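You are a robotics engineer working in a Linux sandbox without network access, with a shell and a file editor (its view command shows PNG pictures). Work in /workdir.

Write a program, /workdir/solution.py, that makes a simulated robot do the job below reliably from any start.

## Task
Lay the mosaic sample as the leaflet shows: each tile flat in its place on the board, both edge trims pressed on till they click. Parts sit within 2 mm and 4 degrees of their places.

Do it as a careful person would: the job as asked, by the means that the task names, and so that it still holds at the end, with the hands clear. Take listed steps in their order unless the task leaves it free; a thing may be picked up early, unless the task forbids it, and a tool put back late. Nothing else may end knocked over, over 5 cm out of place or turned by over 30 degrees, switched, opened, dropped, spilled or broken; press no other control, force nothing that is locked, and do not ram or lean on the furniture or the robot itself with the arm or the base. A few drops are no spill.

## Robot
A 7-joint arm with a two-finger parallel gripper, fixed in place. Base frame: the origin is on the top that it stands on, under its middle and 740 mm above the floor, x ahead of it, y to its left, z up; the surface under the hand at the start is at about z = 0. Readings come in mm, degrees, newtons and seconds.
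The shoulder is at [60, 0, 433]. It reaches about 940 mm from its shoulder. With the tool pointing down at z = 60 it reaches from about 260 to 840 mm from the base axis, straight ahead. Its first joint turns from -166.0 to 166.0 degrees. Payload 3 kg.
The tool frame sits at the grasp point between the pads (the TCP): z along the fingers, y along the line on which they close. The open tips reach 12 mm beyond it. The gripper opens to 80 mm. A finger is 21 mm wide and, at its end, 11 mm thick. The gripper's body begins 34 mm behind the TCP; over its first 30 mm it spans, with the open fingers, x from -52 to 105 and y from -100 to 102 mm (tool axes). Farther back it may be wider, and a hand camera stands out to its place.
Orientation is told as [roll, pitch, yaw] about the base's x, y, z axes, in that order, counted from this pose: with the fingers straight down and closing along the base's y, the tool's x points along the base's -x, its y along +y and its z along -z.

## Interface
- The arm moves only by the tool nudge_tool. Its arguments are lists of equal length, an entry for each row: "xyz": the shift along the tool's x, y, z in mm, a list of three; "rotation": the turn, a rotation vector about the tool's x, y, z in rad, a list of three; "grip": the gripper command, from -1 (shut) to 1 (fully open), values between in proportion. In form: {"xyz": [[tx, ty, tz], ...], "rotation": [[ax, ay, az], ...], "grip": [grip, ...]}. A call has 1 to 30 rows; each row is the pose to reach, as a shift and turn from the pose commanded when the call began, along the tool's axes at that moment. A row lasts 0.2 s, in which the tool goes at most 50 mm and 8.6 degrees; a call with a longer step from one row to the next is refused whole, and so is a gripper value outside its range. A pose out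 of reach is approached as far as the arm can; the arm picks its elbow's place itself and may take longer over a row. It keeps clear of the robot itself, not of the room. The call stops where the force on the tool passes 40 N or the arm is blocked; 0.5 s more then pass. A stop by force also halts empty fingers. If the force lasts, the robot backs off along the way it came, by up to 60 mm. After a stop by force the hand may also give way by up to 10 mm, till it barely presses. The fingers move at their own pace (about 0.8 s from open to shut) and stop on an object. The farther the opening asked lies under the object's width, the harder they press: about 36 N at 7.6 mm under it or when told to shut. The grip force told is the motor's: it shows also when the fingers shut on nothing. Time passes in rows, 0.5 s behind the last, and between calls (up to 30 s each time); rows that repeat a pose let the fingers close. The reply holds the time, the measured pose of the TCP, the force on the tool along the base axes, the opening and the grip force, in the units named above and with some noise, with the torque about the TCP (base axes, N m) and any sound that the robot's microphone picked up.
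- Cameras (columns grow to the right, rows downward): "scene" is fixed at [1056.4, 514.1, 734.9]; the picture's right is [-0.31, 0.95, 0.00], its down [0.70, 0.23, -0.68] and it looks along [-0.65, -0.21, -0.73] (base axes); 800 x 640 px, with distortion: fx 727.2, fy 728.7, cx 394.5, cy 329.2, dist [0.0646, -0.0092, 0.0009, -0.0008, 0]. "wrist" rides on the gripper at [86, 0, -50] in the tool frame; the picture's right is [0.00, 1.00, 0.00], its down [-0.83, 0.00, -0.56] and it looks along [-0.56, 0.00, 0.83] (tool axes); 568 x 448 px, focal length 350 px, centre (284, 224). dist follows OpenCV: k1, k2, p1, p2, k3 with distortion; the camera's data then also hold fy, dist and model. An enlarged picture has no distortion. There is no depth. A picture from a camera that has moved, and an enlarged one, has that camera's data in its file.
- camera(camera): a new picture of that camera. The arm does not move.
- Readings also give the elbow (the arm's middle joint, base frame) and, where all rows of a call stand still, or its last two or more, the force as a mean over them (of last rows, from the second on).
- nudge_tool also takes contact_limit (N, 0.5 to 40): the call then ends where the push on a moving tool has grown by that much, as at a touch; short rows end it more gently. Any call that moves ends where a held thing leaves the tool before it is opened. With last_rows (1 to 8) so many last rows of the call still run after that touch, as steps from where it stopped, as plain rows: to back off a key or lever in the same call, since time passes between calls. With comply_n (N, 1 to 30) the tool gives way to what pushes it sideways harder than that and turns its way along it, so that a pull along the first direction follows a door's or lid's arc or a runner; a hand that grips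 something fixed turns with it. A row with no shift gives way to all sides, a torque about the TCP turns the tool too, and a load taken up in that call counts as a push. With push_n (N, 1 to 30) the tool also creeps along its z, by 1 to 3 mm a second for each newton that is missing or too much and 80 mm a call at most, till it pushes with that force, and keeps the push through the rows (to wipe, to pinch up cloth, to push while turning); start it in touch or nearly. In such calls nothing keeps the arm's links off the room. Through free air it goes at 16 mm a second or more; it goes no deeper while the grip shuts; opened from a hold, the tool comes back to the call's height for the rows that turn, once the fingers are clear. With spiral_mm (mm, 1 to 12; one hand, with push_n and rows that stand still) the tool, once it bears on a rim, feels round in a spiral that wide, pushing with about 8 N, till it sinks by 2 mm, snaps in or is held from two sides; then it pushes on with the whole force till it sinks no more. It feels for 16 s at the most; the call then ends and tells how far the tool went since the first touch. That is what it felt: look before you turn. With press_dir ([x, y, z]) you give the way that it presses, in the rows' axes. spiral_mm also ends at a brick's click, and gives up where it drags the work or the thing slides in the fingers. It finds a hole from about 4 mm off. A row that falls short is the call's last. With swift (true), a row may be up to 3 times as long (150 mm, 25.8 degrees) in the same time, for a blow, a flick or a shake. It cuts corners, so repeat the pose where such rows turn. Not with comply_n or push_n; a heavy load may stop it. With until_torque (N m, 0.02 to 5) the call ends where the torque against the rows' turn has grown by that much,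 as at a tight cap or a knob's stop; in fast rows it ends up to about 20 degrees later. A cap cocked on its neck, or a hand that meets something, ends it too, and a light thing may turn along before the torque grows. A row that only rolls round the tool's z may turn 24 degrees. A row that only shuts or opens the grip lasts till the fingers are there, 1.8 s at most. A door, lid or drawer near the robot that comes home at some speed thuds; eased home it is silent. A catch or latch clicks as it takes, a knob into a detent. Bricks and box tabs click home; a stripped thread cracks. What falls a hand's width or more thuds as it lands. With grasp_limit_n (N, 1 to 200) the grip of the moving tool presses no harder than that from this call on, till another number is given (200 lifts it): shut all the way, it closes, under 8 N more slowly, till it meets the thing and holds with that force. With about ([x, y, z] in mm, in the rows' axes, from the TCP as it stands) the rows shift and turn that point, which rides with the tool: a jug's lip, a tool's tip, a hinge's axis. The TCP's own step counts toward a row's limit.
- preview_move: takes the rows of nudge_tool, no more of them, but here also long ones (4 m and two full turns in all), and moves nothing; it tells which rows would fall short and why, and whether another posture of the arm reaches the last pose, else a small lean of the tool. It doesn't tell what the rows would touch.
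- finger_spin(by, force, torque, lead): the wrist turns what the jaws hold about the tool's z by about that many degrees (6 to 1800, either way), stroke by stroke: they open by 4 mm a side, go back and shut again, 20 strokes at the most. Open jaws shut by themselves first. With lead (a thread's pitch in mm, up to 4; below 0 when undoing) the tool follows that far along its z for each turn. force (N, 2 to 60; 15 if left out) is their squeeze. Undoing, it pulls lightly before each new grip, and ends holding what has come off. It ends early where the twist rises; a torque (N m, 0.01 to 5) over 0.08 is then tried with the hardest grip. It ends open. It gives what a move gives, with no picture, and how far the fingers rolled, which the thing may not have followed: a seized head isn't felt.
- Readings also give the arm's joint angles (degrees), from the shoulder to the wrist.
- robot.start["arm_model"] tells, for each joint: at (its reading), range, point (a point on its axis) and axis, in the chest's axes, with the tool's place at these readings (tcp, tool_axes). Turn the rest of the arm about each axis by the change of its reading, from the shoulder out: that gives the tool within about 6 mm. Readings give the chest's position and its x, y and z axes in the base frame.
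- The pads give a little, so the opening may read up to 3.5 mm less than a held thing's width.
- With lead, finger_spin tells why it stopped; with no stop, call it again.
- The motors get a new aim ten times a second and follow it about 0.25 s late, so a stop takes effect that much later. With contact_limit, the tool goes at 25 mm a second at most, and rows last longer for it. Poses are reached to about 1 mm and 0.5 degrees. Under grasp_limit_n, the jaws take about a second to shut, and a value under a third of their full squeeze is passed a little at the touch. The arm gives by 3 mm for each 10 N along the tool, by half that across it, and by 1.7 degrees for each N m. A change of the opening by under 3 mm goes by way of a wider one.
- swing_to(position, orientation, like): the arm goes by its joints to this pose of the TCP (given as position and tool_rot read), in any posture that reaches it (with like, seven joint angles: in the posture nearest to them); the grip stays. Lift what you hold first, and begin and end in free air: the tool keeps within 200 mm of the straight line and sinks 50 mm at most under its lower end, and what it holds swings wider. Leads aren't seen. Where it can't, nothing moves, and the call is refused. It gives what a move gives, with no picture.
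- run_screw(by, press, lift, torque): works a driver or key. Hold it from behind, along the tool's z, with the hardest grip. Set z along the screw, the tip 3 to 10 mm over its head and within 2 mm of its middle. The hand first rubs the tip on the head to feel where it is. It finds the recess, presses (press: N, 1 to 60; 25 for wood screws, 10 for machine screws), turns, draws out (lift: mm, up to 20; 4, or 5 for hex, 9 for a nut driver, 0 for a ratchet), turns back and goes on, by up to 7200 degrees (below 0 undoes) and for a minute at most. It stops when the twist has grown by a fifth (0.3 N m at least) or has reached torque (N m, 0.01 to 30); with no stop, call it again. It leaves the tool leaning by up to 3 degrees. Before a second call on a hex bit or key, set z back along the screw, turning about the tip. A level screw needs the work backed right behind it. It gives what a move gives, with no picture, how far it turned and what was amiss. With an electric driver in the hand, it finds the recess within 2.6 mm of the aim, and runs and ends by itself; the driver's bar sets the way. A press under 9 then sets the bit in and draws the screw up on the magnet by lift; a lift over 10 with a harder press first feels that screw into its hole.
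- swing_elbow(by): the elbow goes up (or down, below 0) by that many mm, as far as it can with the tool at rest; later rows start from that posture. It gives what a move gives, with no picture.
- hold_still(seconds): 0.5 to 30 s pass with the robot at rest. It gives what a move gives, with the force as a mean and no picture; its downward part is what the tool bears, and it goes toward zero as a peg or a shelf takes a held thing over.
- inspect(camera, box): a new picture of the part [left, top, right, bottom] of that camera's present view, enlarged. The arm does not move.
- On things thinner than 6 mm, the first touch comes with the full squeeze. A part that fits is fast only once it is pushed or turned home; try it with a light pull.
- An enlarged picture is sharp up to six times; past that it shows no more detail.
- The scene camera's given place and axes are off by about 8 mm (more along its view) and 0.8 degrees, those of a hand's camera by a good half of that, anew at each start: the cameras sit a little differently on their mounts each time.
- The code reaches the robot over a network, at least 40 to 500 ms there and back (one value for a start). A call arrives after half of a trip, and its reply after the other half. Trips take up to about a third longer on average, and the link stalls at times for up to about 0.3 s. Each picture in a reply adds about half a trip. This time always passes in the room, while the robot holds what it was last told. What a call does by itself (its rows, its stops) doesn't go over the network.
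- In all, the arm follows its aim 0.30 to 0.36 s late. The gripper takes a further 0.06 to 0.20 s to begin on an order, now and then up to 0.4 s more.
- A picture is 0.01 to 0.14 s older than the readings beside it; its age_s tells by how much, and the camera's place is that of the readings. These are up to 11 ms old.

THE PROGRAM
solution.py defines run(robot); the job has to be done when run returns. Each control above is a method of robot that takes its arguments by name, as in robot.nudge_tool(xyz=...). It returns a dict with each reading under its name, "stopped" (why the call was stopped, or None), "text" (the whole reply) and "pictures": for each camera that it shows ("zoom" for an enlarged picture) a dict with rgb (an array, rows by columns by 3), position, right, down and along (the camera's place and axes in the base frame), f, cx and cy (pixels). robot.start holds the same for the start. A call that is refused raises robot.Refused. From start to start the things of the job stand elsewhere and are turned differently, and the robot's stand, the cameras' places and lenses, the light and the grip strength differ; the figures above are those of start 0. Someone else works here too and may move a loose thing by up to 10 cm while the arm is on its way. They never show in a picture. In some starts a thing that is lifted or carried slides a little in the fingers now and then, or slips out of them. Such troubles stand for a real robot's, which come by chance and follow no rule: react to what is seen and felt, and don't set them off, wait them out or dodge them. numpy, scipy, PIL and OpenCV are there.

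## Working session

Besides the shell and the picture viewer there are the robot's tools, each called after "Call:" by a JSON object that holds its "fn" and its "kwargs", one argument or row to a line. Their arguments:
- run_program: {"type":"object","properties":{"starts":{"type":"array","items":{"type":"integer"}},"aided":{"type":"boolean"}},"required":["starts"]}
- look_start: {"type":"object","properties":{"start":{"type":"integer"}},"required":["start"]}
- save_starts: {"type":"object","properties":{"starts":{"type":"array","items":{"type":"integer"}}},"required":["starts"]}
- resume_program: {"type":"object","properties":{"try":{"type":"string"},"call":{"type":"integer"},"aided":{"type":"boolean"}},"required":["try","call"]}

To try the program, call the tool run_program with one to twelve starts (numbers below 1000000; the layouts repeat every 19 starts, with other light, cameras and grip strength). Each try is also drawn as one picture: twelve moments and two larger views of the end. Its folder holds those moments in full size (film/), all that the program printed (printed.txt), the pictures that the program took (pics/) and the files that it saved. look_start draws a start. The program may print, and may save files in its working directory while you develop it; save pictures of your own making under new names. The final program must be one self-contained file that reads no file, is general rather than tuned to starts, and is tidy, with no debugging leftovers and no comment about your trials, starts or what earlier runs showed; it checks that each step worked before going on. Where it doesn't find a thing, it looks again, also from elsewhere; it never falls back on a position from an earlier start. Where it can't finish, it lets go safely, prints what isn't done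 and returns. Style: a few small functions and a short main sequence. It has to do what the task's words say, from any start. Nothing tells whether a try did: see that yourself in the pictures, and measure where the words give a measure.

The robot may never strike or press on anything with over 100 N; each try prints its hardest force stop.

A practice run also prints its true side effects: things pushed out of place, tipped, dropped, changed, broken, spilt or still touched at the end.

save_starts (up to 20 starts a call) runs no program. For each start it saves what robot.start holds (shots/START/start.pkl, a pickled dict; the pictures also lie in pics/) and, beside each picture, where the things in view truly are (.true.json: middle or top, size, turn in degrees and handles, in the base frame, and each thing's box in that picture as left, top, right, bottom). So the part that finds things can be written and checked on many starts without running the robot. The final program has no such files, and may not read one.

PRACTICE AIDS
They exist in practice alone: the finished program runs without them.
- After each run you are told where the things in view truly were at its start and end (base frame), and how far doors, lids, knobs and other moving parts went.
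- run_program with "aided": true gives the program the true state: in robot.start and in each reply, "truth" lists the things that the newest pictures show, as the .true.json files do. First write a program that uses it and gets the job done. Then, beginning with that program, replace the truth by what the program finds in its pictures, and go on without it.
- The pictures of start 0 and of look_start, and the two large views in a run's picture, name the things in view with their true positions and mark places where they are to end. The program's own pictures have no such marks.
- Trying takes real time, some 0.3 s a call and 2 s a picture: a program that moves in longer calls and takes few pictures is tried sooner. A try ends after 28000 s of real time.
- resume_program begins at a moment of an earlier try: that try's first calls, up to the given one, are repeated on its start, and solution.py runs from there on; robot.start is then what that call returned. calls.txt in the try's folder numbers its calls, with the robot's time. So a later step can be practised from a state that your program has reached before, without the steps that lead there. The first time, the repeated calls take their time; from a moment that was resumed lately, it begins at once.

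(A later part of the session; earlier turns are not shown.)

```bash
cd /workdir; grep -r -i -H -E "heard|snap|click|clack|tick" --include=trace.txt --include=printed.txt runs | cut -c1-200 | awk -F: '{print $1}' | sort | uniq -c | head -30; echo; grep -r -i -h -E "heard" --include=trace.txt --include=printed.txt runs | grep -v thud | cut -c1-200 | head -20; echo; cat dev/p5.py; ls dev dev/*.md 2>/dev/null | head -120
```

```text
      1 runs/009_start3/printed.txt
      2 runs/013_start1/trace.txt
      2 runs/013_start2/trace.txt
      2 runs/013_start3/trace.txt
      2 runs/013_start7/trace.txt
      1 runs/015_start1/trace.txt
      2 runs/015_start2/trace.txt
      1 runs/015_start3/trace.txt
      1 runs/015_start7/trace.txt
      2 runs/018_start1/trace.txt
      2 runs/018_start12/trace.txt
      2 runs/018_start13/trace.txt
      2 runs/018_start15/trace.txt
      2 runs/018_start2/trace.txt
      2 runs/024_start22/trace.txt
      2 runs/024_start23/trace.txt
      2 runs/024_start24/trace.txt
      1 runs/024_start25/trace.txt
      2 runs/024_start26/trace.txt
      2 runs/024_start27/trace.txt
      2 runs/024_start35/trace.txt
      2 runs/027_start38/trace.txt
      2 runs/027_start43/trace.txt
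      2 runs/027_start44/trace.txt
      2 runs/027_start45/trace.txt
      2 runs/027_start49/trace.txt
      2 runs/027_start56/trace.txt
      2 runs/033_start57/trace.txt
      2 runs/033_start62/trace.txt
      2 runs/033_start63/trace.txt

push [451.4, 328.2, 39.2] [0.5, 0.5, 4.1] 0.2 {'heard': 'snap'} ['heard: snap']
 512   761    heard crash place/carry/go (463.10 206.00 91.10)
 836  1194  heard snap pick (569.30 -193.00 40.10)
 368   481   heard snap place/feel_height (518.00 260.70 39.20)
 409   532   heard snap place/feel_height (439.30 329.80 39.10)
 478   684   heard snap place/feel_height (571.80 -146.80 39.10)
 402   548   heard snap place/feel_height (417.90 -203.20 39.10)


def run(robot):
    arm = Arm(robot); arm.opening = 0; np.set_printoptions(suppress=True, precision=2)
    point = np.array([481.7, -260.2, 26.0])
    h = feel_height(arm, point, 4); print('h', h)
    spot = np.r_[point[:2], point[2] + TIP + h, arm.spot[3:]]
    arm.move(at_height(spot, spot[2] - 0.5), 3)
    for r in (1, 2, 3):
        arm.follow([spot + (r * np.cos(a), r * np.sin(a), -0.5, 0, 0) for a in np.linspace(0, 2 * np.pi, 13)], push_n=3)
        print(r, arm.reply['position'], arm.reply['contact_force'], arm.reply.get('heard'), arm.reply['stopped'])
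        arm.resync(); spot = at_height(spot, arm.spot[2] + 0.5)
    arm.rise(52)
    print('h', feel_height(arm, point, 4))
dev:
all.py
an.sh
build.py
ch1.py
ch10.py
ch11.py
ch12.py
ch13.py
ch14.py
ch15.py
ch2.py
ch3.py
ch4.py
ch5.py
ch6.py
ch7.py
ch8.py
ch9.py
chk.py
cl.py
col.py
d1.py
d1b.py
d2.py
d3.py
d4.py
d5.py
d6.py
d7.py
d8.py
dd.py
dl.py
dr.py
drops42.pkl
drops43.pkl
ds.py
ds2.py
e1.py
e2.py
e3.py
e4.py
e5.py
e6.py
e7.py
e8.py
ed.py
elb.py
ev.pkl
ev.py
ev2.py
exp1.py
final_048.py
g4.py
g5.py
g6.py
geo.py
geo2.py
geo3.py
k2.py
k3.py
kin.py
lay.py
lib.py
lib0.py
lint.py
m1.py
m2.py
m3.py
m4.py
m5.py
m6.py
mv.py
overlay.py
p1.py
p2.py
p3.py
p4.py
p5.py
pics.py
show.py
src
src_v10
src_v2
src_v3
src_v4
src_v5
src_v6
src_v7
src_v8
src_v9
t1.py
t10.py
t11.py
t12.py
t13.py
t14.py
t15.py
t16.py
t17.py
t18.py
t19.py
t2.py
t3.py
t4.py
t5.py
t6.py
t7.py
t8.py
t9.py
tidy1.py
tr.sh
trace.lst
x3.npy
x3b.npy
x_board.py
x_drop.py
x_off.py
x_only.py
x_thr.py
```

```bash
cd /workdir; cut -c1-170 runs/009_start3/printed.txt | tail -40; echo; for f in $(grep -l -i "snap" runs/*/trace.txt); do echo "$f $(grep -c snap $f)"; done | tail -30; echo; grep -B3 -A4 snap runs/013_start1/trace.txt | cut -c1-200 | head -40; cmp solution.py runs/050_start229/solution.py && echo final-unchanged
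```

```text
start [450.6, 328.4, 37.9] [1.6, -1.5, -0.2] 13.6 {} []
 [450.6, 328.4, 37.9] [0.6, 0.8, -0.3] 19.6 {'mean force': [0.27, -0.38, 0.3]} []
 [450.6, 329.3, 50.4] [-0.4, 0.0, -0.2] 19.6 {} []
 [450.6, 329.3, 50.4] [-0.1, -0.1, 0.1] 0.2 {'mean force': [-0.03, -0.1, 0.1]} []
 [451.0, 328.8, 42.9] [0.4, 0.9, 0.2] 0.2 {} []
push [451.3, 328.4, 41.1] [0.6, -1.0, 0.4] 0.2 {} []
push [451.3, 328.4, 41.1] [0.8, -0.1, -1.1] 0.2 {} []
push [451.4, 328.3, 40.2] [0.4, 0.4, 2.6] 0.2 {} []
push [451.4, 328.2, 39.2] [0.5, 0.5, 4.1] 0.2 {'heard': 'snap'} ['heard: snap']
push [451.4, 328.2, 39.2] [-0.2, 0.8, 3.2] 0.2 {} []
push [451.4, 328.2, 39.2] [-0.2, 0.7, 7.3] 0.2 {} []
push [451.4, 328.2, 39.2] [-1.6, -2.6, 10.7] 0.2 {} []
push [451.4, 328.3, 39.2] [-2.7, -2.4, 11.9] 0.2 {} []
push [451.4, 328.3, 39.2] [-3.5, -3.0, 13.2] 0.2 {} []
push [451.4, 328.3, 39.2] [-1.0, -2.4, 15.7] 0.2 {} []
push [451.4, 328.3, 39.2] [-2.9, -3.8, 18.1] 0.2 {} []
push [451.4, 328.3, 39.2] [-3.1, -3.6, 20.6] 0.2 {} []
push [451.4, 328.3, 39.2] [-4.3, -5.0, 23.5] 0.2 {} []
push [451.4, 328.3, 39.2] [-7.5, -6.1, 27.5] 0.2 {} []
 [450.1, 328.1, 48.0] [1.2, 0.1, -0.3] 0.2 {} []

runs/015_start2/trace.txt 2
runs/015_start3/trace.txt 1
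runs/015_start7/trace.txt 1
runs/018_start1/trace.txt 2
runs/018_start12/trace.txt 2
runs/018_start13/trace.txt 2
runs/018_start15/trace.txt 2
runs/018_start2/trace.txt 2
runs/024_start22/trace.txt 2
runs/024_start23/trace.txt 2
runs/024_start24/trace.txt 2
runs/024_start25/trace.txt 1
runs/024_start26/trace.txt 2
runs/024_start27/trace.txt 2
runs/024_start35/trace.txt 2
runs/027_start38/trace.txt 2
runs/027_start43/trace.txt 2
runs/027_start44/trace.txt 2
runs/027_start45/trace.txt 2
runs/027_start49/trace.txt 2
runs/027_start56/trace.txt 2
runs/033_start57/trace.txt 2
runs/033_start62/trace.txt 2
runs/033_start63/trace.txt 2
runs/033_start64/trace.txt 2
runs/033_start65/trace.txt 2
runs/033_start68/trace.txt 2
runs/033_start71/trace.txt 2
runs/033_start73/trace.txt 2
runs/042_start112/trace.txt 1

 385   526  check_board  -> True ([-0.52  0.91 -0.24] [0.4  0.2  0.18] 0.97) 
 386   526  check_hold  -> True ([ 0.23  0.16 -0.1  -0.03 -0.37  0.  ] [0.09 0.11 0.43 0.1  0.41 0.3 ] 1.00) 
 397   541  check_hold  -> True ([ 1.48  0.17  0.1   0.19  0.71 -0.  ] [0.09 0.12 0.44 0.11 0.42 0.3 ] 0.93) 
 402   548   heard snap place/feel_height (417.90 -203.20 39.10)
 402   548   STOP place/feel_height stopped in row 12: the force on the tool changed by as much as was asked; the commanded po (417.90 -203.20 39.10) (-1.00 0.40 0.30) 0.00
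 403   552  feel_height  [ 417.6  -203.61   39.     -2.68    0.  ] 20 -> 27.10  
 405   554   STOP place/feel_height stopped in row 12: the force on the tool changed by as much as was asked; the commanded po (352.50 -201.30 39.20) (0.30 1.20 1.60) 0.00
 406   558  feel_height  [ 352.67 -200.58   39.     -2.68    0.  ] 20 -> 27.20  
 408   560   STOP place/feel_height stopped in row 13: the force on the tool changed by as much as was asked; the commanded po (482.60 -207.20 39.30) (-0.90 -0.60 1.30) 0.00
 409   564  feel_height  [ 482.53 -206.65   39.     -2.68    0.  ] 20 -> 27.30  
 410   566 place  gold edge trim -> True ([0.1 0.2 0.3] snap) 
final-unchanged
```

```bash
cd /workdir; for r in 024_start25 042_start112 015_start3; do echo "== $r"; cat runs/$r/printed.txt | tail -3 | cut -c1-200; grep -E "snap|trim" runs/$r/trace.txt | cut -c1-170 | tail -14; done
```

```text
== 024_start25
Stopped: there is no room to put the gold edge trim down
Not laid: gold edge trim
calls 631 pics 76 real 609 cpu 90
  39    58 noted 11 missing (gold edge trim)
  42    67  noted 7 missing (gold edge trim)
  43    67  noted 11 missing (gold edge trim)
  46    75  noted 2 missing (gold edge trim)
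  47    75  noted 11 missing (gold edge trim)
 548   794 ===== 10 gold edge trim [383.4  69.8  11.  134.1   0.    0. ]
 551   798 sight  gold edge trim -> True (1.06 True None [383.6  70.   11.  -46.1   0.    0. ]) 
 561   814 pick  gold edge trim G[393.3  59.9  18.  133.9   0. ] o28 -> True  
 595   868  press_home  gold edge trim -> True ((0.20 0.00 0.30) snap) 
 598   870 ===== 11 gold edge trim [172.9 171.9  11.  -91.7   0.    0. ]
 608   878 sight  gold edge trim -> True (0.95 True None [171.8 173.3  11.   88.3   0.    0. ]) 
 608   878 shove  gold edge trim -> False  
 624   898 pick  gold edge trim G[174.8 258.1  17.4 260.8 -12. ] o30.613849775971985 -> False  
 624   898 TROUBLE there is no room to put the gold edge trim down
== 042_start112
All tiles and both trims are laid.
calls 986 pics 135 real 987 cpu 100 mem 229
 798  1117 sight  gold edge trim -> True (1.15 True None [505.2 -66.4  11.  178.3   0.    0. ]) 
 811  1133 pick  gold edge trim G[491.2 -65.9  18.   -1.7   0. ] o28 -> True  
 815  1139    FORCED DROP gold edge trim [  -1.22   46.81   49.97 -179.89]
 818  1141  change_on_board  gold edge trim -> [ 479.6 -203.5   28.     4.     0.     0. ] 0.54 
 830  1159  fit_freely  gold edge trim [ 479.6 -203.5   28.     4.     0.     0. ] -> ([ 480.4 -202.5   28.8    4.1    0.    14.4] 0.51)  [5.2]
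 830  1159 find_dropped  gold edge trim -> None (err [ 1.25 -0.19 -0.57] true on board [-0.59 46.   24.  ]) [5.4]
 836  1194  heard snap pick (569.30 -193.00 40.10)
 838  1198 pick  gold edge trim G[ 568.3 -194.7   37.8   18.6   12. ] o32.44052342499485 -> False  
 841  1201  change_on_board  gold edge trim -> [ 478.1 -197.5   28.     2.     0.     0. ] 0.58 
 853  1218  fit_freely  gold edge trim [ 478.1 -197.5   28.     2.     0.     0. ] -> ([ 479.9 -199.2   27.1    3.7    0.2    1.3] 0.51)  [5.7]
 853  1218 find_dropped  gold edge trim -> None (err [ 0.91 -0.1  -0.39] true on board [-0.46 48.   22.  ]) [5.9]
 867  1248 press_home  gold edge trim -> True (0.10 0.20 0.40) 
 967  1381  press_home  gold edge trim -> True (0.20 0.20 0.20) 
 981  1404  press_home  gold edge trim -> True (0.30 0.10 0.20) 
== 015_start3
Stopped: the board cannot be made out clearly
not laid: ['gold edge trim']
calls 549 pics 89 real 509 cpu 41
 432   591 ===== 10 gold edge trim [ 381.8  345.6   11.  -149.1    0.     0. ]
 435   593 sight  gold edge trim -> True (0.99 True [ 4.99  0.16 -0.59] [380.4 345.4  11.   30.8   0.    0. ]) 
 443   606 pick  gold edge trim G[368.4 338.2  18.   30.8   0. ] o28 -> True  
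 470   646  press_home  gold edge trim -> True ((0.20 0.30 0.30) snap) 
 473   649 ===== 11 gold edge trim [ 345.2  447.5   11.  -138.6    0.     0. ]
 476   652 sight  gold edge trim -> True (1.06 True [ 4.66  0.19 -0.76] [ 345.5  447.9   11.  -138.4    0.     0. ]) 
 482   663 drag  gold edge trim -> True ([350.86 452.7   23.    87.28   0.  ] [28.33 -9.87  0.    0.    0.  ]) 
 485   667 sight  gold edge trim -> True (0.95 True [ 4.69  0.19 -0.79] [ 355.7  445.    11.  -138.4    0.     0. ]) 
 495   685 pick  gold edge trim G[366.2 454.3  18.  221.6   0. ] o28 -> True  
```

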